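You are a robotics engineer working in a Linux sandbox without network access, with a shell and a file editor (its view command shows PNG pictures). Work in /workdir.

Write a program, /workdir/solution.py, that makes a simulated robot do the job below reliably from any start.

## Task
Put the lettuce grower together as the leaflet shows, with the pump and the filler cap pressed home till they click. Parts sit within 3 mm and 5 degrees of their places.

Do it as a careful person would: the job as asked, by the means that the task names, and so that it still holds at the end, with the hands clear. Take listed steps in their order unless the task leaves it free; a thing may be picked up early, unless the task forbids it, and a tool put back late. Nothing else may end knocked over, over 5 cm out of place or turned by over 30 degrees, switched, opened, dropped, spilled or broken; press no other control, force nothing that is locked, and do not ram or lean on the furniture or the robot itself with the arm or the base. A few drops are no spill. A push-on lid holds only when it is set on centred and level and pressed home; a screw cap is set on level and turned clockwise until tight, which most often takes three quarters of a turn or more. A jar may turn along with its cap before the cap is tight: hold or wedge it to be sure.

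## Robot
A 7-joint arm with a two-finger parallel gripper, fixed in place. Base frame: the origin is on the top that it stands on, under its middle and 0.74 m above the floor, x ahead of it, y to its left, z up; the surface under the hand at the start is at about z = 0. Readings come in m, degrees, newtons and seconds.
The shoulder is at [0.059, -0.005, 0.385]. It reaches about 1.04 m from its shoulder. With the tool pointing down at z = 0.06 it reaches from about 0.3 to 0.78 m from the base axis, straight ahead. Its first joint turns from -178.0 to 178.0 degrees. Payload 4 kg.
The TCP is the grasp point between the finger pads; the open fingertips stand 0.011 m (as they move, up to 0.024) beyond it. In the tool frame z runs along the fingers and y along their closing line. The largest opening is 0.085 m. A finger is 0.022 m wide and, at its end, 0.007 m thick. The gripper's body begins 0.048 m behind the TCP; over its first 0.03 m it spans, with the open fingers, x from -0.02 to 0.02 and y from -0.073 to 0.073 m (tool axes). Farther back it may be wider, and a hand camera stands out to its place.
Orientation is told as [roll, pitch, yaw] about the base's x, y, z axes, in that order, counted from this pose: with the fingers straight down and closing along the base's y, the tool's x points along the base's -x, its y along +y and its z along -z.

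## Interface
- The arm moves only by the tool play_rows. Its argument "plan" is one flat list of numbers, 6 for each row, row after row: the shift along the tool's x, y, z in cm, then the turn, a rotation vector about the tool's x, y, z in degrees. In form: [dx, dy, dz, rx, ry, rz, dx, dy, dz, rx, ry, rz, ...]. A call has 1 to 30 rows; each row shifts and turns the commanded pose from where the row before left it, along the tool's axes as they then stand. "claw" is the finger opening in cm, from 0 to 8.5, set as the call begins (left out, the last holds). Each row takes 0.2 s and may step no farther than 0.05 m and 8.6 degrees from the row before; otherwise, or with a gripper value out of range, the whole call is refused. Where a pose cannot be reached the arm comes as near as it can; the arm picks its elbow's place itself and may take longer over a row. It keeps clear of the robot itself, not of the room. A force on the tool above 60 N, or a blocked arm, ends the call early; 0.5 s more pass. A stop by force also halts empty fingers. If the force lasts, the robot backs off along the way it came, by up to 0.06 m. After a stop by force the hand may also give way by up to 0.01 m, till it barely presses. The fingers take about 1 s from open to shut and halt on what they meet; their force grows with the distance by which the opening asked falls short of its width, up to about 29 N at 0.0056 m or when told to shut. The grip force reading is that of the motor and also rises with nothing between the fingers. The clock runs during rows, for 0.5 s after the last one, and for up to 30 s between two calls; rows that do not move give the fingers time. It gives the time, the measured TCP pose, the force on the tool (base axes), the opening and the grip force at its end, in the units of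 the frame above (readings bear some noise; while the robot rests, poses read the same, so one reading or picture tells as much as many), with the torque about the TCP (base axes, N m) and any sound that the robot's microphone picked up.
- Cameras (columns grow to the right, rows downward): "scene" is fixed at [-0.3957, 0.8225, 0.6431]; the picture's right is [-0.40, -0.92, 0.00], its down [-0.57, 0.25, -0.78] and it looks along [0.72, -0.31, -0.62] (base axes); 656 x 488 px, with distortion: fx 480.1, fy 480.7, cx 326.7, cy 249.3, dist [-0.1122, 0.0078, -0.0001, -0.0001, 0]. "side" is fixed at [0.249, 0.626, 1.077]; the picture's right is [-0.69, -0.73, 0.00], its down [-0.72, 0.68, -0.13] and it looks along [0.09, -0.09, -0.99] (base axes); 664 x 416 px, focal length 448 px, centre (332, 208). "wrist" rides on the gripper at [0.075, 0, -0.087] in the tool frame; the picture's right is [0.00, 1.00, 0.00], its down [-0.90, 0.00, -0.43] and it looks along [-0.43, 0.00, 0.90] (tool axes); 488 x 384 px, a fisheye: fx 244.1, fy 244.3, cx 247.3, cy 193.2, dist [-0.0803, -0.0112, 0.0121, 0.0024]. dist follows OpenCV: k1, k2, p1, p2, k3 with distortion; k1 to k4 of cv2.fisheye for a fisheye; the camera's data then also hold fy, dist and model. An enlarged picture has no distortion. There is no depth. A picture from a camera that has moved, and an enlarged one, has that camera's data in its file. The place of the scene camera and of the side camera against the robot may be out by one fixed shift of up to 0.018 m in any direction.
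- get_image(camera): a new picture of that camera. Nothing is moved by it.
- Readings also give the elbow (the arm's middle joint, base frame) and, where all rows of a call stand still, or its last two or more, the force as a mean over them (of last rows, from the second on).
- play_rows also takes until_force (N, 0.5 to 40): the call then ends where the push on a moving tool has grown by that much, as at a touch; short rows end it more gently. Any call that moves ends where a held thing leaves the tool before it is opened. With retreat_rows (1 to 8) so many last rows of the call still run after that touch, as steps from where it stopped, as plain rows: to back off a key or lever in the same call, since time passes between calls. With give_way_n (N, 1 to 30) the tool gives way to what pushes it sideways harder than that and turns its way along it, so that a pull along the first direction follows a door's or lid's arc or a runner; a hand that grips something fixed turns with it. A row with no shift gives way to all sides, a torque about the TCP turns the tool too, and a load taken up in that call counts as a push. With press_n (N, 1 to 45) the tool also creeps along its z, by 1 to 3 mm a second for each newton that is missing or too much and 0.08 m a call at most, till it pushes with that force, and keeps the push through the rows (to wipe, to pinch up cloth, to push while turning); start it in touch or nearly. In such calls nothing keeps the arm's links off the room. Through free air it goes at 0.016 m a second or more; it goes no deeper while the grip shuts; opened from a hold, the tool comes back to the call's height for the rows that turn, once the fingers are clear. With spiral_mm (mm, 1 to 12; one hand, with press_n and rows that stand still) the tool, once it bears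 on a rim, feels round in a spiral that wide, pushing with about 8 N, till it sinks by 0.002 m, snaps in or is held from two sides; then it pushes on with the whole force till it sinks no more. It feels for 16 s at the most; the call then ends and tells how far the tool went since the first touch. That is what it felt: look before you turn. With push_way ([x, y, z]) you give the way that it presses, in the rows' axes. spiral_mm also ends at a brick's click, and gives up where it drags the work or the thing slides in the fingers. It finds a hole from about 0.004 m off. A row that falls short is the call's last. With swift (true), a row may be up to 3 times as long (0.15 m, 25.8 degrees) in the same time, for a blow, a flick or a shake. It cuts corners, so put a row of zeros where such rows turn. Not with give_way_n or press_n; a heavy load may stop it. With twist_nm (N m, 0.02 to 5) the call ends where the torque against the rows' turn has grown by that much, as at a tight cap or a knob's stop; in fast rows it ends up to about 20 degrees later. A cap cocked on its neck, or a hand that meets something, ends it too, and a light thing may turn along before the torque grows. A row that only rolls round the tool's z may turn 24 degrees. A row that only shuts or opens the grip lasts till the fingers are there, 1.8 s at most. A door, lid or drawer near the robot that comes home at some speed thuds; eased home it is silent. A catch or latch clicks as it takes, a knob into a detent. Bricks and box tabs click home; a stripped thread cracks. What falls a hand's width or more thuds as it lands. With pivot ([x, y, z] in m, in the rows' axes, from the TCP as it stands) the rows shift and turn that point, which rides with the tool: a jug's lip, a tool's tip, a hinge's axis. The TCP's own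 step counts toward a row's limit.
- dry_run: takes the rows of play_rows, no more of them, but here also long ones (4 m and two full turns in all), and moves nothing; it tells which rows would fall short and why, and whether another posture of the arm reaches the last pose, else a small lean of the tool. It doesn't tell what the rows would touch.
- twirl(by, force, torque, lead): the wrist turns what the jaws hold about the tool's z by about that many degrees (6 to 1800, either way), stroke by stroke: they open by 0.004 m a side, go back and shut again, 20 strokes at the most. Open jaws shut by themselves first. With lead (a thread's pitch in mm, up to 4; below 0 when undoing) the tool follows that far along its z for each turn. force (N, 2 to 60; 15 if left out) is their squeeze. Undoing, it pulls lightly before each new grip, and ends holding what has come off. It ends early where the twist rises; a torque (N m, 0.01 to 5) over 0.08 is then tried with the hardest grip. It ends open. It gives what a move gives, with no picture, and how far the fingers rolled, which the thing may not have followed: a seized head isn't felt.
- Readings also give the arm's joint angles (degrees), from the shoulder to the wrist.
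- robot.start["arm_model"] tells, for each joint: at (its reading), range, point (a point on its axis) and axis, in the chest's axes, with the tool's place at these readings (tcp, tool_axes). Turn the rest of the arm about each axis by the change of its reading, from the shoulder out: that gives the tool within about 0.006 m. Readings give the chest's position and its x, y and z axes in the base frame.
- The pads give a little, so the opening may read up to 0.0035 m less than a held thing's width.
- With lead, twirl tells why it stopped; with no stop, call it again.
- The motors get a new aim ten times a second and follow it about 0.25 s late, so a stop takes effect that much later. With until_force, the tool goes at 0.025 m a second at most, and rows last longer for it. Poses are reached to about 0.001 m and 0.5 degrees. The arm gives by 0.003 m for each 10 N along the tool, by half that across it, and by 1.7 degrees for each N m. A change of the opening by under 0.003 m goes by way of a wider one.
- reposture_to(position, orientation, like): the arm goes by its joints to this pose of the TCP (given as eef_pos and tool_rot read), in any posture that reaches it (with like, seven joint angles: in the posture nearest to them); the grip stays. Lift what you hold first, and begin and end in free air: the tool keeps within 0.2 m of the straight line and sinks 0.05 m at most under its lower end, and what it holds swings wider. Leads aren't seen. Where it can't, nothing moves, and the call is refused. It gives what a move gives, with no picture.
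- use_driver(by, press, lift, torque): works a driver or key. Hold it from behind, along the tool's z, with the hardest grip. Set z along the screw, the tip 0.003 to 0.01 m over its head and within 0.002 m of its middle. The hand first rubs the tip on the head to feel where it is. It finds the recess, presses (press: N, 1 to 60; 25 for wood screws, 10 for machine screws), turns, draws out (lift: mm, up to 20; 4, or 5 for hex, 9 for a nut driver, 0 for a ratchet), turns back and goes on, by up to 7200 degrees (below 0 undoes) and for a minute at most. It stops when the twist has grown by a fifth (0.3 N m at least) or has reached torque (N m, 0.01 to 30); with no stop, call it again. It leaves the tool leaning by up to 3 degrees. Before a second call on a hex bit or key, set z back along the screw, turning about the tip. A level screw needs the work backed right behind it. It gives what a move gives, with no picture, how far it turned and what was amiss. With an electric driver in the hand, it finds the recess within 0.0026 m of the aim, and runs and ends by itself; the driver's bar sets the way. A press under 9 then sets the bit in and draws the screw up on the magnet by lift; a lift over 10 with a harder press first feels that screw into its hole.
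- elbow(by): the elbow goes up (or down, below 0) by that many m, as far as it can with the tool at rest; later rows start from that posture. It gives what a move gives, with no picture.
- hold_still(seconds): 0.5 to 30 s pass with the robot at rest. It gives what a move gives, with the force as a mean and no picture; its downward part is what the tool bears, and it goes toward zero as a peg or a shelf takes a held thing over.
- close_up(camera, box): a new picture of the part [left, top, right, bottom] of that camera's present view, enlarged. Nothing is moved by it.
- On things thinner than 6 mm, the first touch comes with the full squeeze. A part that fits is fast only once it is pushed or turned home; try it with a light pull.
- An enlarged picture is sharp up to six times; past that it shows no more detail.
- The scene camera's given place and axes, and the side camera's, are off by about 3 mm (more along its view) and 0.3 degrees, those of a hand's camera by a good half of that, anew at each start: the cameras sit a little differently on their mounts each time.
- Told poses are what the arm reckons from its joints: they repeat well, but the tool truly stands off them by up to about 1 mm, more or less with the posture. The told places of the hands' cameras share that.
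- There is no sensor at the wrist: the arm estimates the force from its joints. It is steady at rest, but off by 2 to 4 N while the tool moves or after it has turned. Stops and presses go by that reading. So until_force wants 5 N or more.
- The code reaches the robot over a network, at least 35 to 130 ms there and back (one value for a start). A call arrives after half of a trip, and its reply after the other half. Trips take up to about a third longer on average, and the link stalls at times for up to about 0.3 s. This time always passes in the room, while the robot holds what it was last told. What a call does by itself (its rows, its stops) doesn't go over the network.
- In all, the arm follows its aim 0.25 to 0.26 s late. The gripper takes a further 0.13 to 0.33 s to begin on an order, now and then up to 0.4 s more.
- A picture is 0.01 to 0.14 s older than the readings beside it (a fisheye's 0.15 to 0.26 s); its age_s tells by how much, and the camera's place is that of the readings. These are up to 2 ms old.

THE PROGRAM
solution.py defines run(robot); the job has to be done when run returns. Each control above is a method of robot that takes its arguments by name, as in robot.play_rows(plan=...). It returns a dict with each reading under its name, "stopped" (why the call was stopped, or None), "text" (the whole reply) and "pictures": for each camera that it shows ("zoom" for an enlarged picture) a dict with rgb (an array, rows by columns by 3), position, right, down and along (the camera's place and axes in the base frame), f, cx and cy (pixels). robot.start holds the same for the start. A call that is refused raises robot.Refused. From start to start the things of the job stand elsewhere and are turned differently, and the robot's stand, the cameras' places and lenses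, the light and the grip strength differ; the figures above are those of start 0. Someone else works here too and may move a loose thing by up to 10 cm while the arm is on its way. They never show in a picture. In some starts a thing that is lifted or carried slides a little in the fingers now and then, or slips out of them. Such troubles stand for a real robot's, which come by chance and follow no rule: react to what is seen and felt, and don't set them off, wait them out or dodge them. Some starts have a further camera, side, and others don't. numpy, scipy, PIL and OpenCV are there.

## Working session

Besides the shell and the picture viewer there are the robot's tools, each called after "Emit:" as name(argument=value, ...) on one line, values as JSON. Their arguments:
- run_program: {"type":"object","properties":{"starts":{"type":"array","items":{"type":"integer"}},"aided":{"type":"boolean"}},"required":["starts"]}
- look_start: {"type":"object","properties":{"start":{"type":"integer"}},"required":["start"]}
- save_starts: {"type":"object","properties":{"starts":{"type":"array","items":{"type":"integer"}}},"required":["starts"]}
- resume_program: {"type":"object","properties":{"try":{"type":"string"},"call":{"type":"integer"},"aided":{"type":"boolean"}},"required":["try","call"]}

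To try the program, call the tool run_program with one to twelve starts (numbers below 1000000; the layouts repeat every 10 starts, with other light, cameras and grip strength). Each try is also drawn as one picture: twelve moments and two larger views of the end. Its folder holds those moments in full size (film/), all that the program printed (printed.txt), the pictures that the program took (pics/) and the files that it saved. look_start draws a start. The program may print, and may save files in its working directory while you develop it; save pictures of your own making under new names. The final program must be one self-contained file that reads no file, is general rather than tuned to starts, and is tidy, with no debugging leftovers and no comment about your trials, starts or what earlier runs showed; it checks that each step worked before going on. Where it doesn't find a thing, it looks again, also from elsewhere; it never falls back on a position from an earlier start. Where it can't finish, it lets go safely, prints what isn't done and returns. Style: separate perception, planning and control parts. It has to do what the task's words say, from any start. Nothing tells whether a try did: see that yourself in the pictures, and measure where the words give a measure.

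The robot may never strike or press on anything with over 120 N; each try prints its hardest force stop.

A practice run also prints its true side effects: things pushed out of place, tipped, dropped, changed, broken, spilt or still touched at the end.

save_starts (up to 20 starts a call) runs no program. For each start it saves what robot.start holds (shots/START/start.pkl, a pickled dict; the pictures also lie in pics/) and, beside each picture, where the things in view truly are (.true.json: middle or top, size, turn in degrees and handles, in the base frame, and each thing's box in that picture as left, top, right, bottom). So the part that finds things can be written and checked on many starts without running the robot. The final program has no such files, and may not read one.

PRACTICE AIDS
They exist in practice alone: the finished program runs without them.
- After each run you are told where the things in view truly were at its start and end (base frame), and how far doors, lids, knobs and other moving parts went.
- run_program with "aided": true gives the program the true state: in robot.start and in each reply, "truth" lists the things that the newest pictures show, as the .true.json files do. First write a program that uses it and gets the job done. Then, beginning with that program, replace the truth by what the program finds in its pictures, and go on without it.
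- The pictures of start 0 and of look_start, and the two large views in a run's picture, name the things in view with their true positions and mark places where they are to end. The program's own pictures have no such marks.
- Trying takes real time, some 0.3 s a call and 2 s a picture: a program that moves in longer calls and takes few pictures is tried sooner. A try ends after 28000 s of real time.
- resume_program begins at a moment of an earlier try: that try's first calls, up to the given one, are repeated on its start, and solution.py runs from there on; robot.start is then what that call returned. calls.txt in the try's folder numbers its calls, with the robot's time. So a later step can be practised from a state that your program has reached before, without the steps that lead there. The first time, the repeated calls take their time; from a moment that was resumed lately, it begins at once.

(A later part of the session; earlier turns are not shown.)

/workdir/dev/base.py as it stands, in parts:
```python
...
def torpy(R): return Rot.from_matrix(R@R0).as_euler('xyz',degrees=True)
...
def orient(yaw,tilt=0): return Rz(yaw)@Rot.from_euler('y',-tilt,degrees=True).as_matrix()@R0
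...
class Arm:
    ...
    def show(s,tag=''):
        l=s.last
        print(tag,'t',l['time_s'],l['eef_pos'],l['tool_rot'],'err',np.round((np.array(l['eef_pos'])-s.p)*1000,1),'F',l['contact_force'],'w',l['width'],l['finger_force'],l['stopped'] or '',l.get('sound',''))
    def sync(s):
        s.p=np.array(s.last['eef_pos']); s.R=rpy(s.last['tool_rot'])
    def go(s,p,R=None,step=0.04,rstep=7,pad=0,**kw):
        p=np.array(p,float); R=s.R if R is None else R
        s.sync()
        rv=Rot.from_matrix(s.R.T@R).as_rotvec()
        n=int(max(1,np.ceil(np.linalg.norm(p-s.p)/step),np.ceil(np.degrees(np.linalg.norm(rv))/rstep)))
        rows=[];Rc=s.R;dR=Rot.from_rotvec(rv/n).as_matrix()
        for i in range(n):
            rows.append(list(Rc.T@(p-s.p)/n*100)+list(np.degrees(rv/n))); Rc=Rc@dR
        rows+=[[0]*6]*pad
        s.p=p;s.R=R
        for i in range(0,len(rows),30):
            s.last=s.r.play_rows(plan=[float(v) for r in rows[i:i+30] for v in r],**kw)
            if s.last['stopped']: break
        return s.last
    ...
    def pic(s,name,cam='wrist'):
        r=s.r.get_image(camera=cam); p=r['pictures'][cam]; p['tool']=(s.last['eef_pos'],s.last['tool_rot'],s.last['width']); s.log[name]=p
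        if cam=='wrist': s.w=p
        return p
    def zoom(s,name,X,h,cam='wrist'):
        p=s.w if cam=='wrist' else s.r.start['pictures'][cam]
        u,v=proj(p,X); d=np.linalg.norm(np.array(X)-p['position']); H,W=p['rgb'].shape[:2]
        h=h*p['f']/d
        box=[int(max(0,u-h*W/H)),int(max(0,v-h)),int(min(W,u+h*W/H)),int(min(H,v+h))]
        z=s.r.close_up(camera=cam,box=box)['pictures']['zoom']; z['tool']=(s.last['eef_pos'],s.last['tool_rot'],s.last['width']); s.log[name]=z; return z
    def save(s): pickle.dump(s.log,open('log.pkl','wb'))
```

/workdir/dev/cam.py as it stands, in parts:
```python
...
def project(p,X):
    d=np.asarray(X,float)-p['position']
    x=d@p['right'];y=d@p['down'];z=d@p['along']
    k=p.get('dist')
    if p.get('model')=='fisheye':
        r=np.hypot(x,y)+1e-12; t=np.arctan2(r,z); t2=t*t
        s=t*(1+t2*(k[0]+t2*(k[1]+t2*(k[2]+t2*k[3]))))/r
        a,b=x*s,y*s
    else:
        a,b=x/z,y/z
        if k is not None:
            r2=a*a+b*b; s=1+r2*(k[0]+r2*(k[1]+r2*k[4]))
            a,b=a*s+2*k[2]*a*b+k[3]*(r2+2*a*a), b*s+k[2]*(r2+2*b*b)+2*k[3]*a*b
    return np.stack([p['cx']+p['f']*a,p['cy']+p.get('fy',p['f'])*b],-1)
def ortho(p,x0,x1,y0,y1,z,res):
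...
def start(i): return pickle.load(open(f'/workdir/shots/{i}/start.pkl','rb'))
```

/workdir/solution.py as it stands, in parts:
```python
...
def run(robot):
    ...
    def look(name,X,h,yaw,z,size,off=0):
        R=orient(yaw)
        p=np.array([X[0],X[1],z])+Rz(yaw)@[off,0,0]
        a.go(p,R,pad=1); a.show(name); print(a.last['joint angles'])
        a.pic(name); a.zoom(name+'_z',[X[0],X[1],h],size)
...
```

View /workdir/v.png

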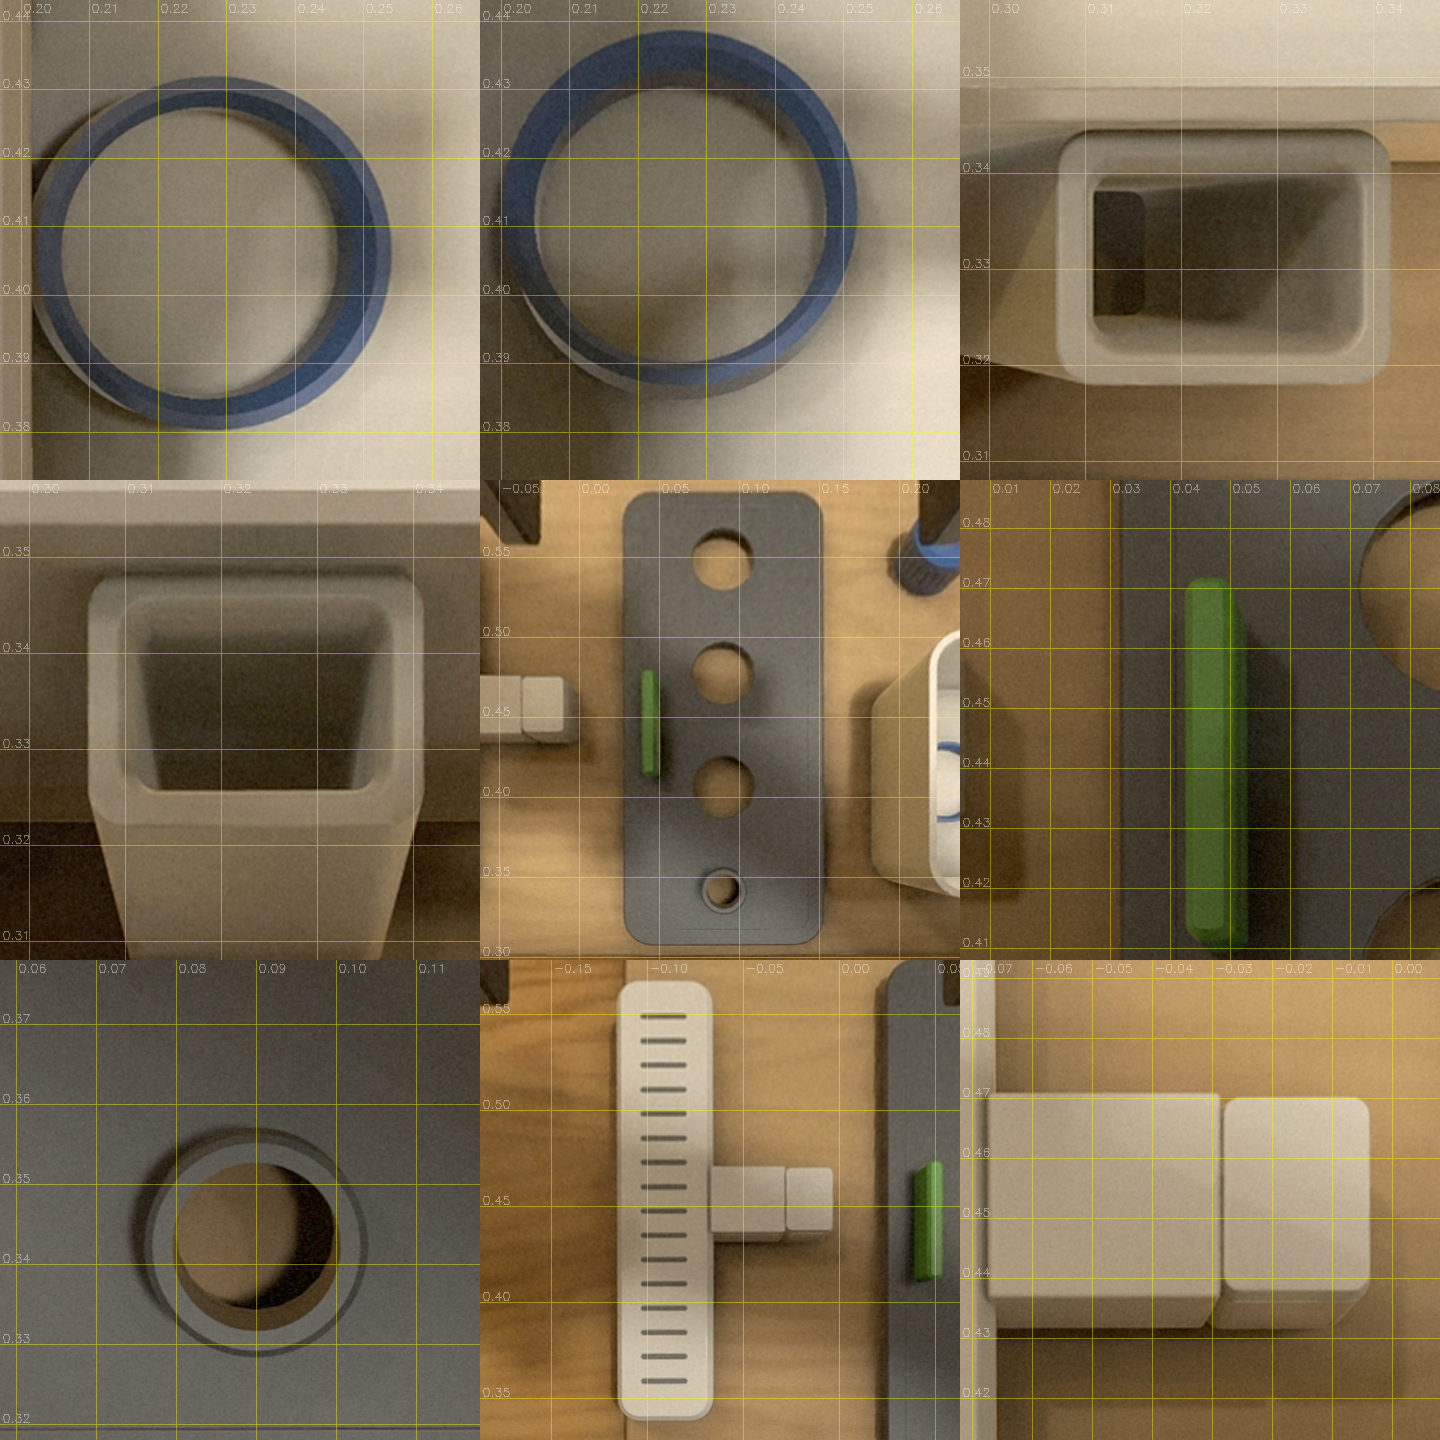

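```bash
cd /workdir; cat > dev/kin.py <<'EOF'
class Kin:
    def __init__(s,start):
        m=start['arm_model']; C=np.array(start['chest axes']).T; c=np.array(start['chest position'])
        s.at=np.radians(m['at']); s.lim=np.radians(m['range'])
        s.pt=np.array(m['point'])@C.T+c; s.ax=np.array(m['axis'])@C.T; s.ax/=np.linalg.norm(s.ax,axis=1)[:,None]
        s.tcp=C@m['tcp']+c; s.R=Rot.from_matrix(C@np.array(m['tool_axes']).T).as_matrix()
        s.K=[np.cross(np.eye(3),a) for a in s.ax]
    def fk(s,q):
        R=np.eye(3);t=np.zeros(3);P=[];A=[]
        for i in range(7):
            P.append(R@s.pt[i]+t);A.append(R@s.ax[i])
            d=q[i]-s.at[i];K=s.K[i];Ri=np.eye(3)+np.sin(d)*K+(1-np.cos(d))*K@K
            t=t+R@(s.pt[i]-Ri@s.pt[i]);R=R@Ri
        return R@s.tcp+t,R@s.R,np.array(P),np.array(A)
    def ik(s,p,R,q0,j3=None):
        q=np.array(q0,float)
        if j3 is not None: q[2]=j3
        for it in range(80):
            t,Rc,P,A=s.fk(q)
            e=np.r_[p-t,0.3*Rot.from_matrix(R@Rc.T).as_rotvec()]
            if np.linalg.norm(e)<1e-4: break
            J=np.vstack([np.cross(A,t-P).T,0.3*A.T])
            if j3 is not None: J[:,2]=0
            d=J.T@np.linalg.solve(J@J.T+1e-4*np.eye(6),e)
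            q+=d*min(1,0.3/np.abs(d).max())
        q=(q+np.pi)%(2*np.pi)-np.pi
        return q,np.linalg.norm(e)
def post(a,K,p,R,j3=-25):
    az=np.arctan2(p[1],p[0]-0.06)
    q,e=K.ik(np.array(p),R,[az,0.6,0,1.6,0,0.9,0],np.radians(j3))
    print('ik',np.degrees(q).round(),round(e,4))
    a.last=a.r.reposture_to(position=[float(v) for v in p],orientation=[float(v) for v in torpy(R)],like=[float(v) for v in np.degrees(q)])
    a.p=np.array(p,float);a.R=R
    a.show('post'); print(a.last['joint angles'])
EOF
python3 - <<'EOF'
s=open('/workdir/dev/base.py').read()
s=s.replace("        s.sync()\n        rv=","        rv=").replace("            if s.last['stopped']: break","            if s.last['stopped']: s.sync(); break")
open('/workdir/dev/base.py','w').write(s)
EOF
cat > dev/e2.py <<'EOF'
def run(robot):
    a=Arm(robot);K=Kin(robot.start)
    T={}
    for t in robot.start['truth']: T.setdefault(t['name'],[]).append(np.array(t['centre']))
    tank=T['grower tank'][0]+[0,0.013,0]
    a.go([0.36,0.42,0.33],orient(0)); a.show()
    post(a,K,[tank[0],tank[1],0.25],orient(0),-10)
    def look(name,X,h,yaw,z,size,pic=True):
        a.go([X[0],X[1],z],orient(yaw),pad=2); a.show(name); print(a.last['joint angles'])
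        a.pic(name)
        if size: a.zoom(name+'_z',[X[0],X[1],h],size)
    def three(name,X,h,z,size,yaws=(60,-30,-120),extra=()):
        for yaw in yaws:
            look(f'{name}{yaw}',X,h,yaw,z,size)
            for n,Y,s in extra: a.zoom(f'{name}{yaw}_{n}',Y,s)
    three('tank',tank,0.09,0.24,0,(90,0,-90,-179))
    three('tankb',tank,0.09,0.17,0,(-179,-90,0,90))
    three('ring',tank+[-0.085,0,0],0.02,0.17,0.05,(90,0,-90))
    three('socket',tank+[0,-0.075,0],0.08,0.16,0.03,(-90,0,90))
    up=(60,-30,-120);dn=up[::-1]
    a.go(a.p+[0,0,0.03])
    three('pump',T['water pump'][0],0.04,0.13,0.035,up)
    three('cap',T['filler cap'][0],0.02,0.13,0.03,dn)
    three('dome',T['clear dome'][0],0.03,0.13,0.04,up)
    three('pod',T['seed pod'][0],0.045,0.14,0.04,dn)
    three('basket',T['net basket'][0],0.045,0.14,0.04,up)
    a.go([0.3,0.45,0.22],orient(0))
    d=T['grow deck'][0]; h=T['lamp hood'][0]
    three('deck',d,0.02,0.18,0,(-90,0,90),[('h',d+[-0.045,0,0],0.04),('f',d+[0,-0.1,0],0.03),('o',d+[0,0.03,0],0.04)])
    three('hood',h,0.03,0.18,0,(90,0,-90),[('n',h+[0.03,0,0],0.04)])
    a.go([0.3,0.45,0.3],orient(0))
    P=T['lamp post'][0]
    for tilt in(45,):
        R=orient(0,tilt)
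        for b in (0.12,0.06):
            a.go(np.array([P[0],P[1],0.21])-R[:,2]*b,R,pad=2); a.show('post'); print(a.last['joint angles'])
            a.pic(f'post{b}'); a.zoom(f'post{b}_t',[P[0],P[1],0.22],0.03); a.zoom(f'post{b}_b',[P[0],P[1],0.03],0.04)
    a.save()
EOF
cat dev/base.py dev/kin.py dev/e2.py > solution.py
```

```text
(no output)
```

Emit:
run_program(starts=[0], aided=true)

```text
start 0: the program ran to its end; ended at 130 s after 116 calls; force stops 0; side effects: none; picture: runs/005_start0/film.png
truly, at the start (base frame, m): grow deck middle [0.088, 0.448, 0.027], turned -90.0 degrees; net basket middle [0.522, 0.353, 0.04], turned -180.0 degrees; seed pod middle [0.517, 0.443, 0.043], turned -180.0 degrees; clear dome middle [0.402, 0.553, 0.031], turned -180.0 degrees; net basket middle [0.602, 0.353, 0.04], turned -180.0 degrees; seed pod middle [0.597, 0.443, 0.043], turned -180.0 degrees; clear dome middle [0.487, 0.553, 0.031], turned -180.0 degrees; net basket middle [0.682, 0.353, 0.04], turned -180.0 degrees; seed pod middle [0.677, 0.443, 0.043], turned -180.0 degrees; clear dome middle [0.572, 0.553, 0.031], turned -180.0 degrees; lamp post middle [0.687, 0.553, 0.122], turned -180.0 degrees; lamp hood middle [-0.062, 0.453, 0.024], turned -90.0 degrees; water pump middle [0.217, 0.548, 0.036], turned -180.0 degrees; filler cap middle [0.297, 0.548, 0.02], turned -180.0 degrees; grower leaflet middle [0.371, 0.114, 0.133], turned -169.0 degrees; grower tank middle [0.322, 0.395, 0.051], turned -180.0 degrees
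truly, at the end (base frame, m): grow deck middle [0.088, 0.448, 0.027], turned -90.0 degrees; net basket middle [0.522, 0.353, 0.04], turned -180.0 degrees; seed pod middle [0.517, 0.443, 0.043], turned -180.0 degrees; clear dome middle [0.402, 0.553, 0.031], turned -180.0 degrees; net basket middle [0.602, 0.353, 0.04], turned -180.0 degrees; seed pod middle [0.597, 0.443, 0.043], turned -180.0 degrees; clear dome middle [0.487, 0.553, 0.031], turned -180.0 degrees; net basket middle [0.682, 0.353, 0.04], turned -180.0 degrees; seed pod middle [0.677, 0.443, 0.043], turned -180.0 degrees; clear dome middle [0.572, 0.553, 0.031], turned -180.0 degrees; lamp post middle [0.687, 0.553, 0.122], turned -180.0 degrees; lamp hood middle [-0.062, 0.453, 0.024], turned -90.0 degrees; water pump middle [0.217, 0.548, 0.036], turned -180.0 degrees; filler cap middle [0.297, 0.548, 0.02], turned -180.0 degrees; green napkin middle [0.983, 0.501, 0.02], its own corners [[0.968, 0.479, 0.001], [0.862, 0.517, 0.001], [0.943, 0.454, 0.011], [1.126, 0.519, 0.001]], 18% lying open; grower tank middle [0.322, 0.395, 0.051], turned -180.0 degrees
-0.2, 0.1, -30.1] err [ 0.2  0.  -0.9] F [-0.2, 0.6, -0.8] w 0.0851 0.1  
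[45.2, 66.8, -35.5, 54.2, 35.1, 68.0, 74.2]
dome-120 t 78.9 [0.4024, 0.5528, 0.1292] [0.1, -0.1, -119.9] err [ 0.4 -0.2 -0.8] F [-0.5, -3.0, -3.7] w 0.0851 0.0  
[51.7, 63.3, -16.8, 54.9, 16.8, 63.9, -6.8]
pod-120 t 80.8 [0.517, 0.4435, 0.1394] [0.0, -0.1, -119.8] err [ 0.   0.5 -0.6] F [-1.2, -3.1, -3.0] w 0.0851 0.1  
[36.2, 60.9, -19.0, 59.0, 18.7, 62.8, 5.7]
pod-30 t 84.5 [0.5171, 0.443, 0.1391] [0.2, 0.2, -30.0] err [ 0.1  0.  -0.9] F [-1.8, -0.4, -1.1] w 0.0851 0.0  
[29.4, 64.4, -36.8, 59.0, 35.9, 66.4, 86.6]
pod60 t 88.2 [0.517, 0.4436, 0.1385] [-0.1, 0.0, 60.0] err [ 0.   0.6 -1.5] F [0.1, 2.3, 1.8] w 0.0851 0.0  
[25.0, 69.4, -52.7, 58.4, 51.4, 72.6, 169.7]
basket60 t 89.9 [0.5218, 0.3533, 0.139] [-0.1, 0.0, 60.0] err [-0.2  0.3 -1. ] F [-1.4, 3.0, 0.8] w 0.0851 0.0  
[13.4, 64.4, -52.8, 74.2, 51.9, 66.0, 169.5]
basket-30 t 93.6 [0.5216, 0.353, 0.1394] [0.1, 0.0, -29.9] err [-0.4  0.  -0.6] F [0.2, -0.7, -1.6] w 0.0851 0.1  
[19.9, 58.0, -35.4, 74.8, 35.4, 58.1, 89.0]
basket-120 t 97.3 [0.5218, 0.3534, 0.1394] [-0.2, 0.0, -120.1] err [-0.2  0.4 -0.6] F [-0.8, -2.5, -3.0] w 0.0851 0.0  
[30.0, 53.6, -13.9, 74.9, 13.8, 53.3, 13.1]
deck-90 t 105.1 [0.088, 0.4478, 0.1786] [-0.1, -0.2, -90.0] err [ 0.  -0.2 -1.4] F [0.5, -1.7, -2.3] w 0.0851 0.1  
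[72.5, 37.7, -20.5, 103.2, 18.4, 42.5, -12.8]
deck0 t 109.0 [0.0881, 0.4476, 0.1781] [0.2, -0.1, -0.1] err [ 0.1 -0.4 -1.9] F [-0.7, 1.5, -0.4] w 0.0851 0.1  
[58.4, 44.3, -44.0, 103.1, 39.9, 49.3, 58.3]
deck90 t 112.8 [0.0877, 0.448, 0.1782] [0.0, 0.0, 90.0] err [-0.3  0.  -1.8] F [0.6, 1.8, 2.6] w 0.0851 0.0  
[49.6, 54.7, -63.8, 102.5, 56.3, 61.6, 135.2]
hood90 t 114.8 [-0.0628, 0.4525, 0.1783] [-0.1, 0.0, 90.0] err [-0.8 -0.5 -1.7] F [-1.3, 1.7, 2.3] w 0.0851 0.1  
[70.2, 55.3, -62.1, 98.4, 55.1, 62.4, 119.1]
hood0 t 118.5 [-0.0624, 0.4522, 0.1781] [0.1, -0.2, 0.0] err [-0.4 -0.8 -1.9] F [-0.5, 2.0, -0.1] w 0.0851 0.1  
[79.5, 45.2, -41.5, 98.9, 37.7, 50.7, 42.6]
hood-90 t 122.1 [-0.0624, 0.4525, 0.1781] [-0.2, -0.1, -90.1] err [-0.4 -0.5 -1.9] F [0.0, -2.2, -3.8] w 0.0851 0.1  
[93.0, 39.1, -18.1, 99.4, 16.1, 44.0, -29.0]
post t 128.1 [0.6017, 0.5535, 0.2927] [-0.2, -45.1, 0.3] err [-0.4  0.5 -2.2] F [-1.3, 0.2, -2.5] w 0.0851 0.0  
[50.9, 57.6, -22.5, 54.8, 68.6, 62.7, 89.8]
post t 129.7 [0.6439, 0.5537, 0.2503] [-0.2, -45.1, 0.3] err [-0.7  0.7 -2.1] F [-2.3, 0.9, -2.7] w 0.0851 0.1  
[49.1, 63.6, -21.4, 49.3, 69.2, 59.3, 92.0]
```

```bash
cd /workdir
cd dev; python3 -c "
from cam import *
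a=pickle.load(open('../runs/005_start0/log.pkl','rb'))
N=['basket-30_z','pod-30_z','cap-30_z','dome-30_z','deck0_h','deck0_o','post0.06','post0.06_t','post0.06_b']
g=lambda n: cv2.copyMakeBorder(a[n]['rgb'][...,::-1],0,488-a[n]['rgb'].shape[0],0,0,0)
cv2.imwrite('../v.png',np.vstack([np.hstack([g(n) for n in N[i:i+3]]) for i in range(0,9,3)]))
"
```

```text
(no output)
```

View /workdir/v.png

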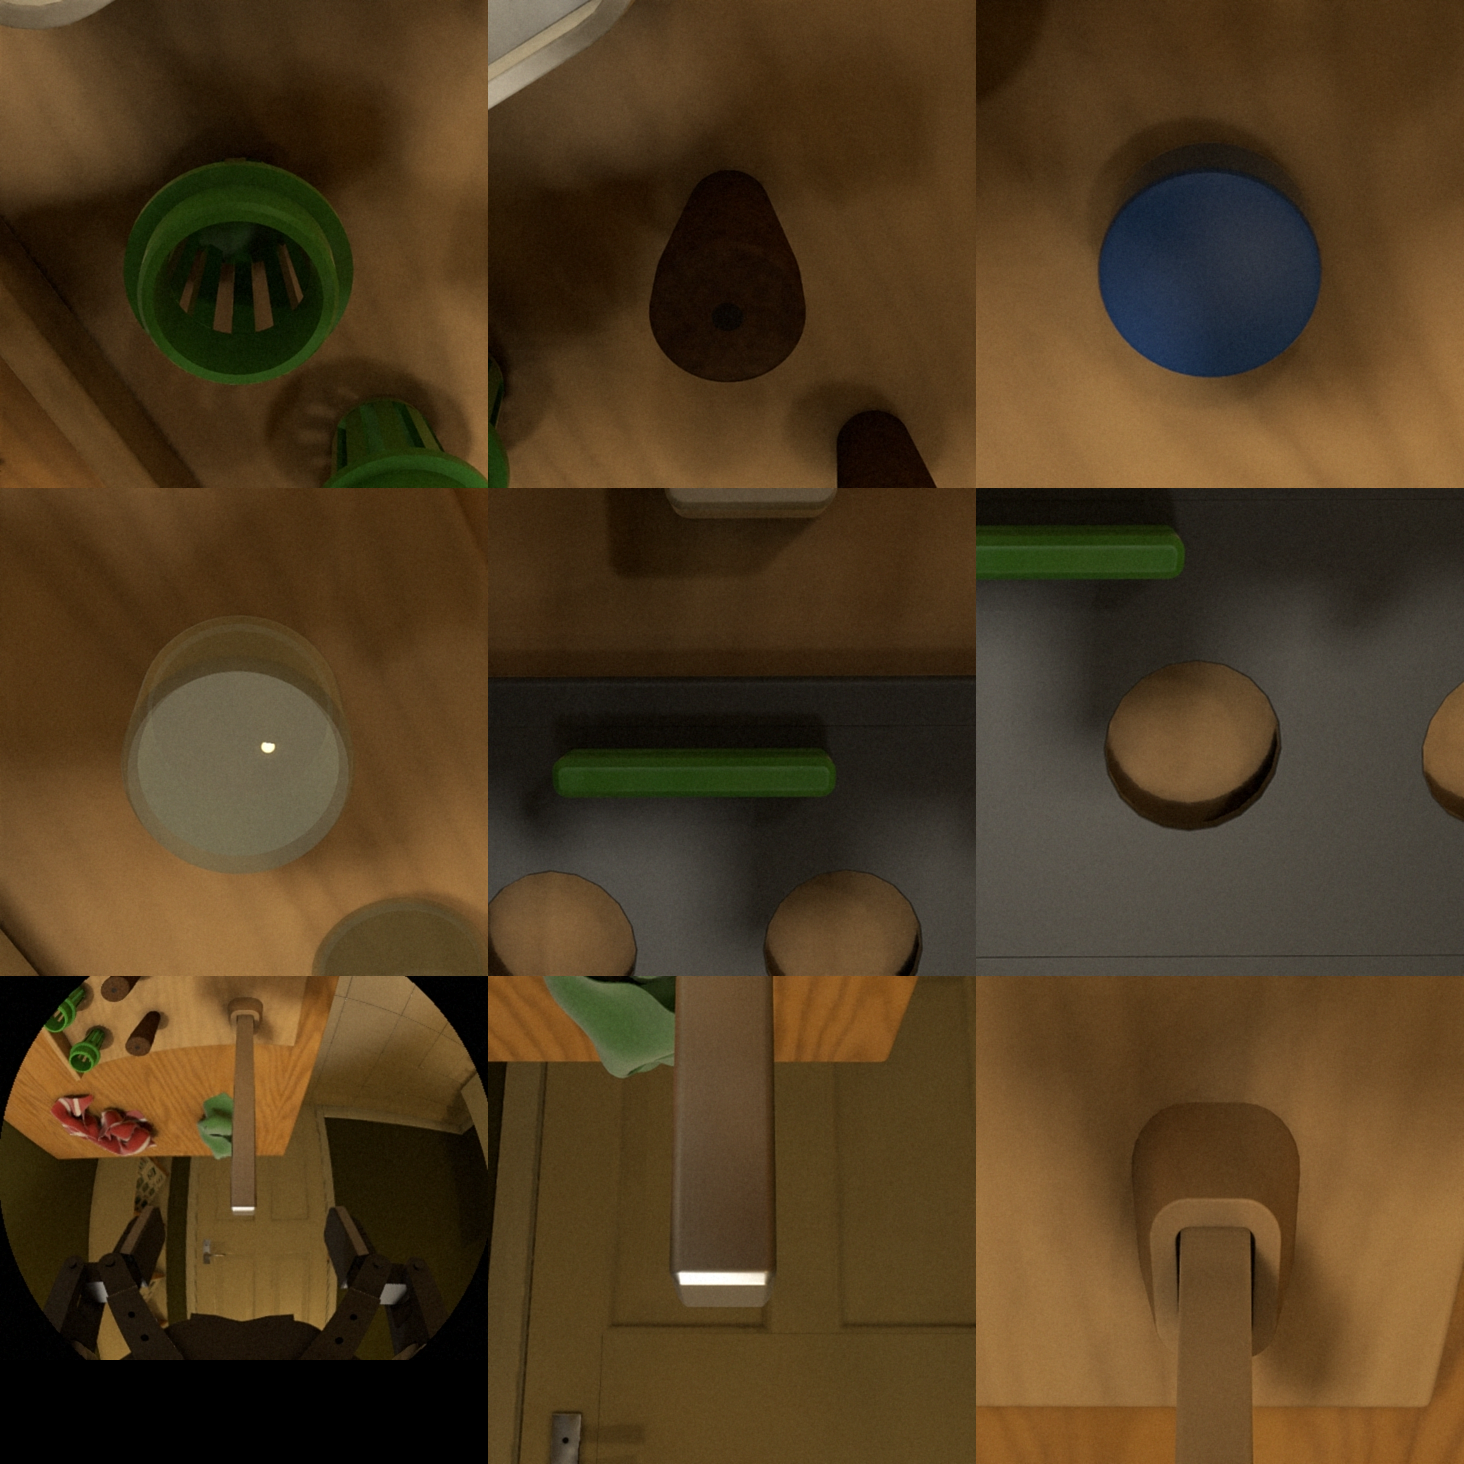

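```bash
cd /workdir/dev; cat > meas.py <<'EOF'
from cam import *
from scipy.spatial.transform import Rotation as Rot
R0=np.diag([-1.,1,-1])
def rpy(r): return Rot.from_euler('xyz',r,degrees=True).as_matrix()@R0
def circ(r,z,x=0,y=0,n=72):
    a=np.arange(n)*2*np.pi/n
    return np.stack([x+r*np.cos(a),y+r*np.sin(a),np.full(n,z)],1)
def rrect(a,b,r,z,x=0,y=0):
    o=[]
    for k,(sx,sy) in enumerate([(1,1),(-1,1),(-1,-1),(1,-1)]):
        t=(k+np.linspace(0,1,8))*np.pi/2
        o.append(np.stack([x+sx*(a-r)+r*np.cos(t),y+sy*(b-r)+r*np.sin(t),np.full(8,z)],1))
    return np.vstack(o)
def corr(p,v):
    if 'tool' not in p: return p
    R=rpy(p['tool'][1]); q=dict(p)
    q['position']=p['position']+R@np.array([v['cx'],v['cy'],v['cz']])/1000
    D=Rot.from_rotvec(R@np.array([v['ra'],v['rb'],v['rc']])/1000).as_matrix()
    for k in('right','down','along'): q[k]=D@p[k]
    return q
def world(model,v):
    c,s=np.cos(np.radians(v.get('yaw',0))),np.sin(np.radians(v.get('yaw',0)))
    R=np.array([[c,-s,0],[s,c,0],[0,0,1]])
    return [(o@R.T+[v['x'],v['y'],v.get('z',0)])/1000 for o in model(v)]
def fit(model,v,free,views,reaches=(6,4,3,2,2,2),out='../v.png',prior={},show=None,cue=None):
    v=dict(v); v0=dict(v); free=free.split()
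    ims=[cv2.GaussianBlur(p['rgb'].astype(np.float32),(0,0),0.8) for p in views]
    for reach in reaches:
        obs=[]
        W=world(model,v)
        for p,im in zip(views,ims):
            q=corr(p,v); rc=reach*(1 if p['f']<400 else 1.6)
            for k,o in enumerate(W):
                d=o-q['position']; n=np.stack([d@q['right'],d@q['down']],1)/(d@q['along'])[:,None]
                h=cv2.convexHull(n.astype(np.float32),returnPoints=False)[:,0]
                uv=project(q,o); A=[];B=[];F=[]
                for a,b in zip(h,np.roll(h,-1)):
                    m=max(1,int(np.linalg.norm(uv[a]-uv[b])/4))
                    for j in range(m): A.append(a);B.append(b);F.append((j+.5)/m)
                A,B,F=map(np.array,(A,B,F))
                X=o[A]*(1-F[:,None])+o[B]*F[:,None]
                u=project(q,X); T=project(q,X+(o[B]-o[A])*0.01)-u; T/=np.linalg.norm(T,axis=1)[:,None]; N=np.stack([T[:,1],-T[:,0]],1)
                t=np.arange(-rc-.5,rc+.51,.25)
                P=(u[:,None]+t[None,:,None]*N[:,None]).astype(np.float32)
                val=sum(cv2.remap(im,P[...,0]+np.float32(s*T[:,:1]),P[...,1]+np.float32(s*T[:,1:]),cv2.INTER_CUBIC) for s in(-1.5,0,1.5))/3
                g=np.gradient(val,axis=1)*4
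                if cue and cue.get(k) is not None: g=np.maximum(0,-g@np.array(cue[k],float))
                else:
                    m=g.mean(2,keepdims=True); g=np.sqrt(m[...,0]**2+4*((g-m)**2).sum(2))
                g=cv2.GaussianBlur(g,(0,0),1.5,sigmaY=0.01)
                i=g.argmax(1); ok=(i>0)&(i<len(t)-1)&(g.max(1)>1.5)&(u>5).all(1)&(u<np.array(im.shape[1::-1])-5).all(1)
                obs.append((p,k,A[ok],B[ok],F[ok],u[ok]+t[i[ok],None]*N[ok],N[ok]))
        def res(v):
            W=world(model,v); r=[]
            for p,k,A,B,F,u,N in obs:
                o=W[k]; r.append(((project(corr(p,v),o[A]*(1-F[:,None])+o[B]*F[:,None])-u)*N).sum(1))
            return np.concatenate(r)
        for it in range(4):
            r=res(v); J=np.stack([(res({**v,f:v[f]+.01})-r)/.01 for f in free],1)
            w=1/(1+(r/max(0.5,reach/4))**2)**2
            L=np.array([1/prior.get(f,20)**2 for f in free])
            H=J.T@(J*w[:,None])+np.diag(L)
            d=np.linalg.solve(H,-J.T@(w*r)-L*np.array([v[f]-v0[f] for f in free]))
            for f,x in zip(free,d): v[f]+=x
    sd=np.sqrt(np.diag(np.linalg.inv(H)))
    print(' '.join(f'{f}={v[f]:.2f}({s:.2f})' for f,s in zip(free,sd)),'med',np.median(abs(r)).round(2),len(r))
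    T=[]
    for p in (show or views[:3]):
        im=np.ascontiguousarray(p['rgb'][...,::-1]); im=np.clip((im/255.)**0.7*255,0,255).astype(np.uint8); q=corr(p,v)
        for o in world(model,v):
            d=o-q['position']; n=np.stack([d@q['right'],d@q['down']],1)/(d@q['along'])[:,None]
            h=cv2.convexHull(n.astype(np.float32),returnPoints=False)[:,0]
            for a,b in zip(h,np.roll(h,-1)):
                m=max(1,int(np.linalg.norm(np.diff(project(q,o[[a,b]]),axis=0))/4))
                for u in project(q,np.linspace(o[a],o[b],m,endpoint=False)):
                    u=u.round().astype(int)
                    if 0<=u[0]<im.shape[1] and 0<=u[1]<im.shape[0]: im[u[1],u[0]]=(255,0,255)
        T.append(cv2.copyMakeBorder(im,0,max(0,488-im.shape[0]),0,0,0)[:488,:488])
    return v,T
def mont(T,c=3,out='../v.png'):
    T=T+[np.zeros_like(T[0])]*(-len(T)%c)
    cv2.imwrite(out,np.vstack([np.hstack(T[i:i+c]) for i in range(0,len(T),c)]))
EOF
cat > m1.py <<'EOF'
from meas import *
a=pickle.load(open('../runs/005_start0/log.pkl','rb'))
sel=lambda pre,suf='':[p for k,p in a.items() if k.startswith(pre) and (k.endswith(suf) if suf else '_' not in k)]
cam=dict(cx=0,cy=0,cz=0,ra=0,rb=0,rc=0)
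tank=lambda v:[rrect(v['a'],v['b'],v['r'],v['h']),rrect(v['a']-v['w'],v['b']-v['w'],v['r']-v['w'],v['h'])]
v,T=fit(tank,dict(cam,x=322,y=408,yaw=180,a=140,b=62,r=16,h=90,w=3),'x y yaw a b r w cx cy cz ra rb rc',sel('tank'),prior=dict(rc=3),cue={0:[0,0,1],1:[0,0,-1]})
cam={k:v[k] for k in cam}; tk=v
ring=lambda v:[circ(v['R'],v['h'])]
v,t=fit(ring,dict(cam,x=226,y=408,R=25,h=24),'x y R h',sel('ring','_z'),cue={0:[-1,0,1]},reaches=(12,6,4,3,2,2)); T=T[:1]+t[:2]
so=lambda v:[rrect(v['a'],v['b'],v['r'],v['h'])]
v,t=fit(so,dict(cam,x=322,y=333,yaw=0,a=17.5,b=13.5,r=4,h=77),'x y a b r h',sel('socket','_z'),reaches=(14,8,4,3,2,2)); T+=t
def deck(v): return [rrect(v['a'],v['b'],v['r'],v['h'])]+[circ(v['R'],v['h2'],v[k]) for k in('h0','h1','h3')]
v,t=fit(deck,dict(cam,x=88,y=448,yaw=-90,a=140,b=62,r=16,h=22,h2=22,R=19,h0=-100,h1=-29,h3=41),'x y yaw a b r h h2 R h0 h1 h3',sel('deck')+sel('deck','_o')+sel('deck','_h'),cue={0:[-1,0,0],1:[1,0,0],2:[1,0,0],3:[1,0,0]}); T+=t[:1]
dk=v
v,t=fit(lambda v:[np.vstack([rrect(v['a'],v['b'],2,v['h']-1.5),rrect(v['a']-1.5,v['b']-1.5,1,v['h']),rrect(v['a'],v['b'],2,v['h0'])])],dict(cam,x=45,y=443,yaw=-90,a=30,b=4,h=42,h0=22),'x y a b h h0',sel('deck','_h'),cue={0:[-1,2,-1]},reaches=(14,8,4,3,2,2)); T+=t[:1]
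v,t=fit(lambda v:[circ(v['R'],v['h']),circ(v['r'],v['h'])],dict(cam,x=88,y=344,R=13.3,r=10.5,h=32),'x y R r h',sel('deck','_f'),reaches=(6,4,4,3,2,2)); T+=t[:1]
mont(T)
pickle.dump(cam,open('cam0.pkl','wb'))
EOF
python3 m1.py
```

```text
x=321.88(0.05) y=407.73(0.03) yaw=180.05(0.17) a=139.11(0.26) b=61.71(0.12) r=18.11(0.27) w=3.57(0.05) cx=-0.49(0.21) cy=1.92(0.27) cz=3.14(0.33) ra=-0.56(0.67) rb=-0.25(0.65) rc=0.01(3.00) med 0.25 2895
x=224.01(0.04) y=408.27(0.04) R=24.15(0.03) h=30.27(0.14) med 0.48 259
x=321.46(0.02) y=333.25(0.02) a=17.34(0.02) b=13.24(0.02) r=1.93(0.25) h=78.22(0.07) med 0.58 385
x=87.90(0.04) y=447.39(0.16) yaw=-89.88(0.03) a=139.42(0.20) b=61.98(0.08) r=19.67(0.73) h=23.81(0.25) h2=23.83(0.14) R=18.06(0.03) h0=-98.04(0.19) h1=-28.28(0.17) h3=41.15(0.20) med 0.48 1499
x=45.42(0.02) y=440.73(0.06) a=28.18(0.07) b=3.74(0.04) h=46.92(0.21) h0=27.76(0.32) med 0.29 379
x=87.84(0.03) y=344.09(0.05) R=13.50(0.03) r=10.62(0.04) h=32.38(0.11) med 1.37 311
```

View /workdir/v.png

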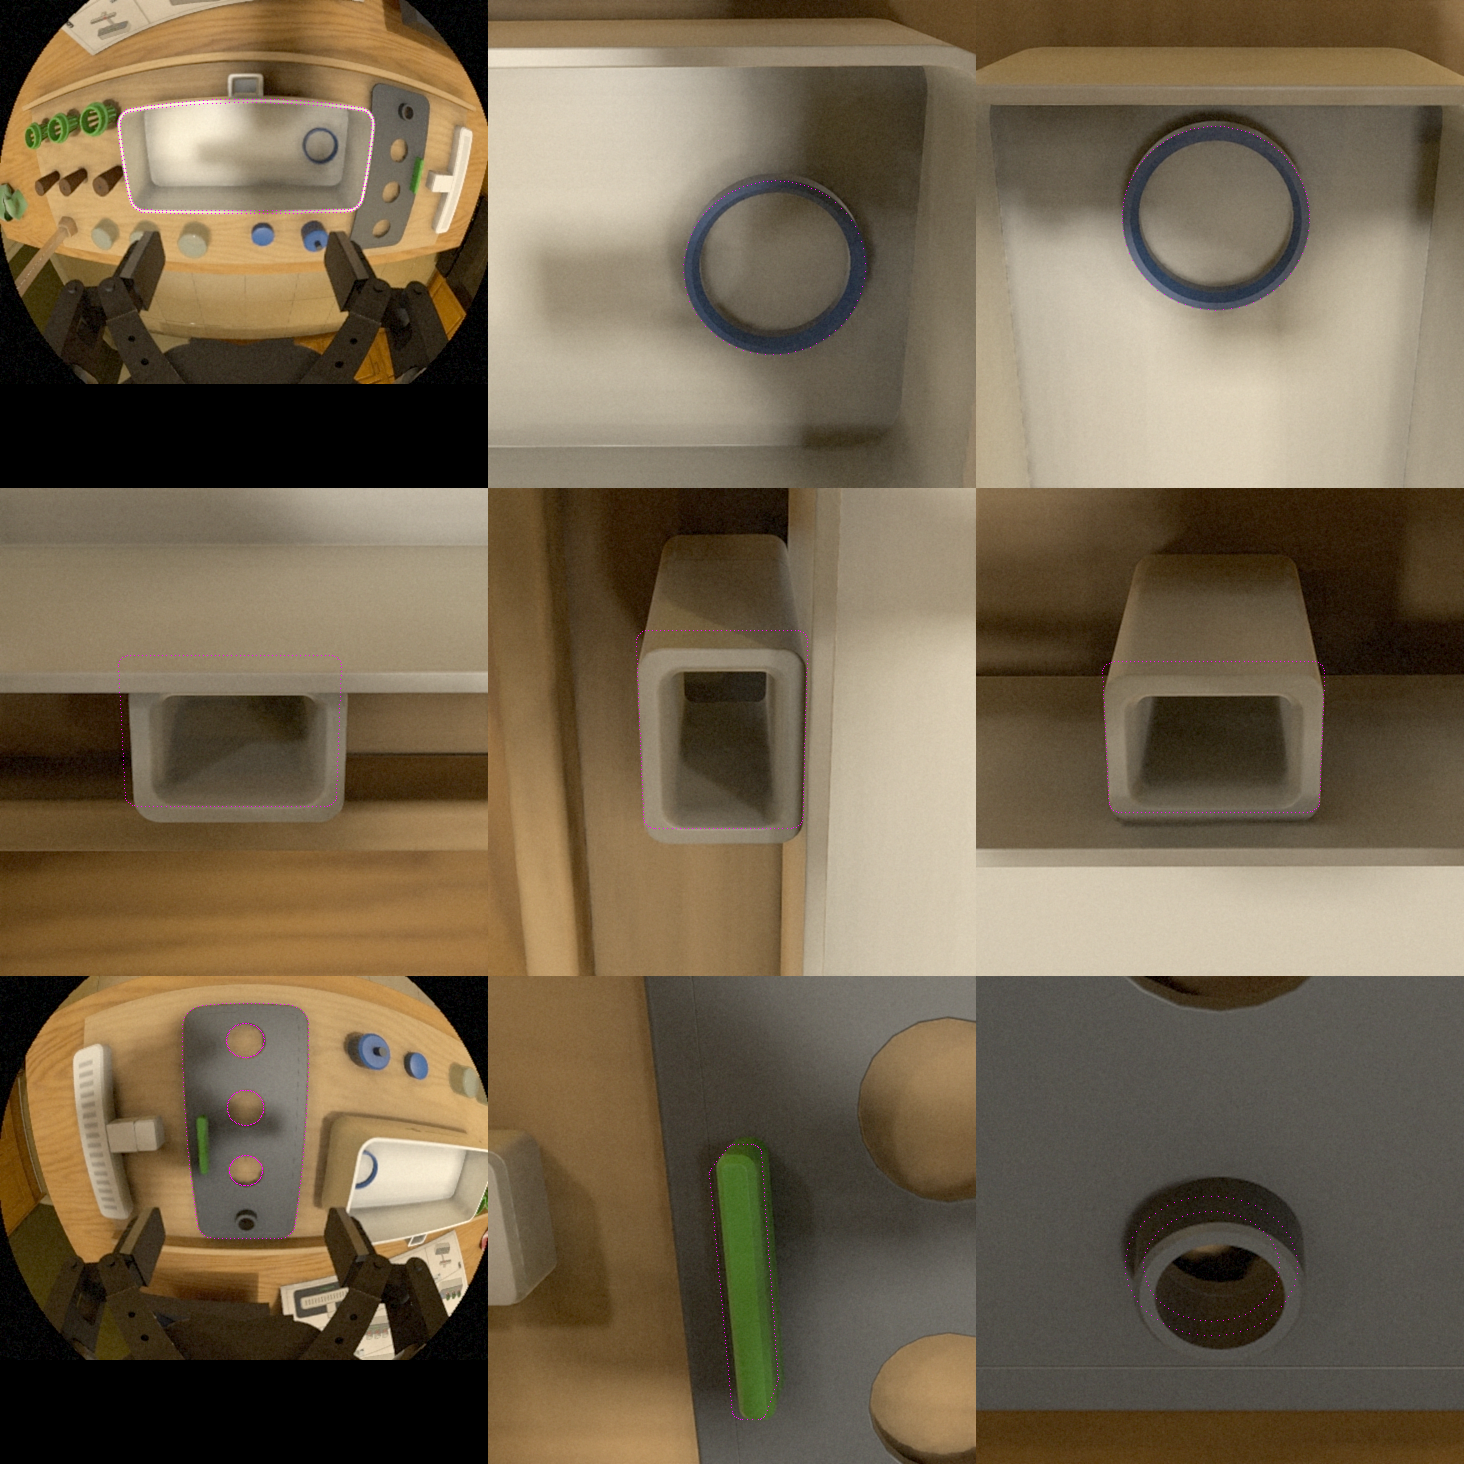

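```bash
cd /workdir/dev; cat > reg.py <<'EOF'
from meas import *
a=pickle.load(open('../runs/005_start0/log.pkl','rb'))
for k in ['ring0','ring90','socket0','pump60','cap-30','basket60','pod60']:
    p,z=a[k],a[k+'_z']
    U,V=np.meshgrid(np.arange(488.),np.arange(488.))
    D=z['along']+((U-z['cx'])/z['f'])[...,None]*z['right']+((V-z['cy'])/z['f'])[...,None]*z['down']
    uv=project(p,z['position']+D).astype(np.float32)
    w=cv2.remap(p['rgb'],uv[...,0],uv[...,1],cv2.INTER_CUBIC).astype(np.float32).mean(2)
    s=z['f']/p['f']
    zz=cv2.GaussianBlur(z['rgb'].astype(np.float32).mean(2),(0,0),s*0.8)
    M=np.eye(2,3,dtype=np.float32)
    cc,M=cv2.findTransformECC(zz[20:-20,20:-20],w[20:-20,20:-20],M,cv2.MOTION_TRANSLATION)
    print(k,round(s,2),round(cc,4),M[:,2].round(2),(M[:,2]/s).round(2),z['cx'],z['cy'],np.abs(z['along']-p['along']).max())
EOF
python3 reg.py
```

```text
ring0 3.6 0.9931 [-1.31 -1.97] [-0.36 -0.55] 247.1 381.1 0.00010000000000000026
ring90 3.6 0.9917 [ 0.17 -2.21] [ 0.05 -0.61] 242.8 380.7 0.00010000000000000005
socket0 4.62 0.9938 [-2.84 -2.32] [-0.62 -0.5 ] 245.2 276.4 0.0
pump60 4.12 0.9928 [-1.39 -2.83] [-0.34 -0.69] 247.3 293.4 0.00019999999999997797
cap-30 5.29 0.9864 [-1.1  -2.53] [-0.21 -0.48] 248.3 355.3 0.0
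basket60 3.65 0.9879 [-1.91 -1.17] [-0.52 -0.32] 245.2 298.4 9.999999999998899e-05
pod60 3.65 0.99 [-1.76 -2.19] [-0.48 -0.6 ] 245.2 296.3 0.0
```

```bash
cd /workdir/dev
sed -i "s/return np.stack(\[p\['cx'\]+p\['f'\]\*a,p\['cy'\]+/return np.stack([p['cx']-.5+p['f']*a,p['cy']-.5+/" cam.py
cat > m1.py <<'EOF'
from meas import *
a=pickle.load(open('../runs/005_start0/log.pkl','rb'))
sel=lambda pre,suf='':[p for k,p in a.items() if k.startswith(pre) and (k.endswith(suf) if suf else '_' not in k)]
cam=dict(cx=0,cy=0,cz=0,ra=0,rb=0,rc=0)
tank=lambda v:[rrect(v['a']+v['e'],v['b']+v['e'],v['r'],v['h']),rrect(v['a']-v['w']-v['e'],v['b']-v['w']-v['e'],v['r']-v['w'],v['h'])]
v,T=fit(tank,dict(cam,x=322,y=408,yaw=180,a=140,b=62,r=18,h=90,w=3,e=0),'x y yaw e r w cx cy cz ra rb rc',sel('tank'),prior=dict(rc=3,ra=3,rb=3),cue={0:[0,0,1],1:[0,0,-1]})
cam={k:v[k] for k in cam}; tk=v
pickle.dump(cam,open('cam0.pkl','wb'))
ring=lambda v:[circ(v['R'],v['h'])]
v,t=fit(ring,dict(cam,x=224,y=408,R=24,h=29),'x y R h',sel('ring','_z'),cue={0:[-1,0,1]},reaches=(12,6,4,3,2,2)); T=[]
so=lambda v:[rrect(v['a'],v['b'],v['r'],v['h'])]
for h in (68,72,76):
  v,t=fit(so,dict(cam,x=322,y=333,yaw=0,a=17.5,b=13.5,r=4,h=h),'x y a b r h',sel('socket','_z')[1:],reaches=(8,8,4,3,2,2)); T+=t[:1]
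def deck(v): return [rrect(v['a'],v['b'],v['r'],v['h'])]+[circ(v['R'],v['h2'],v[k]) for k in('h0','h1','h3')]
v,t=fit(deck,dict(cam,x=88,y=448,yaw=-90,a=140,b=62,r=18,h=22,h2=22,R=18,h0=-98,h1=-28,h3=42),'x y yaw a b r h h2 R h0 h1 h3',sel('deck')+sel('deck','_o')+sel('deck','_h'),cue={0:[-1,0,0],1:[1,0,0],2:[1,0,0],3:[1,0,0]})
for y in (440,443):
  v,t=fit(lambda v:[np.vstack([rrect(v['a'],v['b'],2,v['h']-1.5),rrect(v['a']-1.5,v['b']-1.5,1,v['h']),rrect(v['a'],v['b'],2,v['h0'])])],dict(cam,x=44.5,y=y,yaw=-90,a=30,b=4,h=42,h0=24),'x y a b h',sel('deck','_h'),cue={0:[-1,2,-1]},reaches=(14,14,8,4,3,2,2))
T+=t
for h in (33,35,37):
  v,t=fit(lambda v:[circ(v['R'],v['h']),circ(v['r'],v['h'])],dict(cam,x=88,y=344,R=13.3,r=10.5,h=h),'x y R r h',sel('deck','_f'),reaches=(6,4,4,3,2,2),cue={0:[1,1,1],1:[-1,-1,-1]}); T+=t[:1]
mont([cv2.resize(t,(400,400),interpolation=cv2.INTER_AREA) for t in T])
EOF
python3 m1.py
```

```text
x=321.86(0.05) y=407.75(0.03) yaw=180.09(0.17) e=0.11(0.06) r=18.21(0.28) w=3.38(0.12) cx=0.14(0.16) cy=1.81(0.27) cz=1.93(0.14) ra=1.15(0.66) rb=1.43(0.64) rc=-0.05(3.00) med 0.25 2896
x=223.94(0.03) y=407.90(0.03) R=24.49(0.02) h=29.19(0.11) med 0.3 291
x=322.37(0.04) y=332.79(0.03) a=18.09(0.05) b=14.18(0.02) r=6.77(0.22) h=67.61(0.11) med 0.86 238
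x=321.81(0.03) y=332.88(0.02) a=17.76(0.03) b=13.56(0.02) r=4.29(0.26) h=75.36(0.12) med 0.41 235
x=321.80(0.02) y=332.90(0.02) a=17.64(0.03) b=13.46(0.02) r=2.87(0.26) h=76.62(0.09) med 0.3 284
x=88.35(0.04) y=447.51(0.16) yaw=-89.89(0.02) a=140.50(0.19) b=61.99(0.04) r=18.23(0.67) h=22.64(0.09) h2=22.03(0.16) R=18.51(0.04) h0=-98.77(0.19) h1=-28.26(0.17) h3=42.32(0.18) med 0.28 1638
x=45.09(0.02) y=440.61(0.05) a=29.12(0.06) b=3.76(0.02) h=44.32(0.14) med 0.44 461
x=45.10(0.02) y=440.61(0.06) a=29.13(0.06) b=3.76(0.02) h=44.32(0.14) med 0.43 459
x=88.09(0.03) y=343.06(0.05) R=13.32(0.03) r=10.39(0.03) h=31.92(0.12) med 1.4 271
x=88.06(0.03) y=343.18(0.06) R=13.26(0.03) r=10.40(0.03) h=34.31(0.11) med 1.3 304
x=88.08(0.03) y=343.31(0.04) R=13.27(0.02) r=10.59(0.04) h=36.87(0.09) med 1.24 327
```

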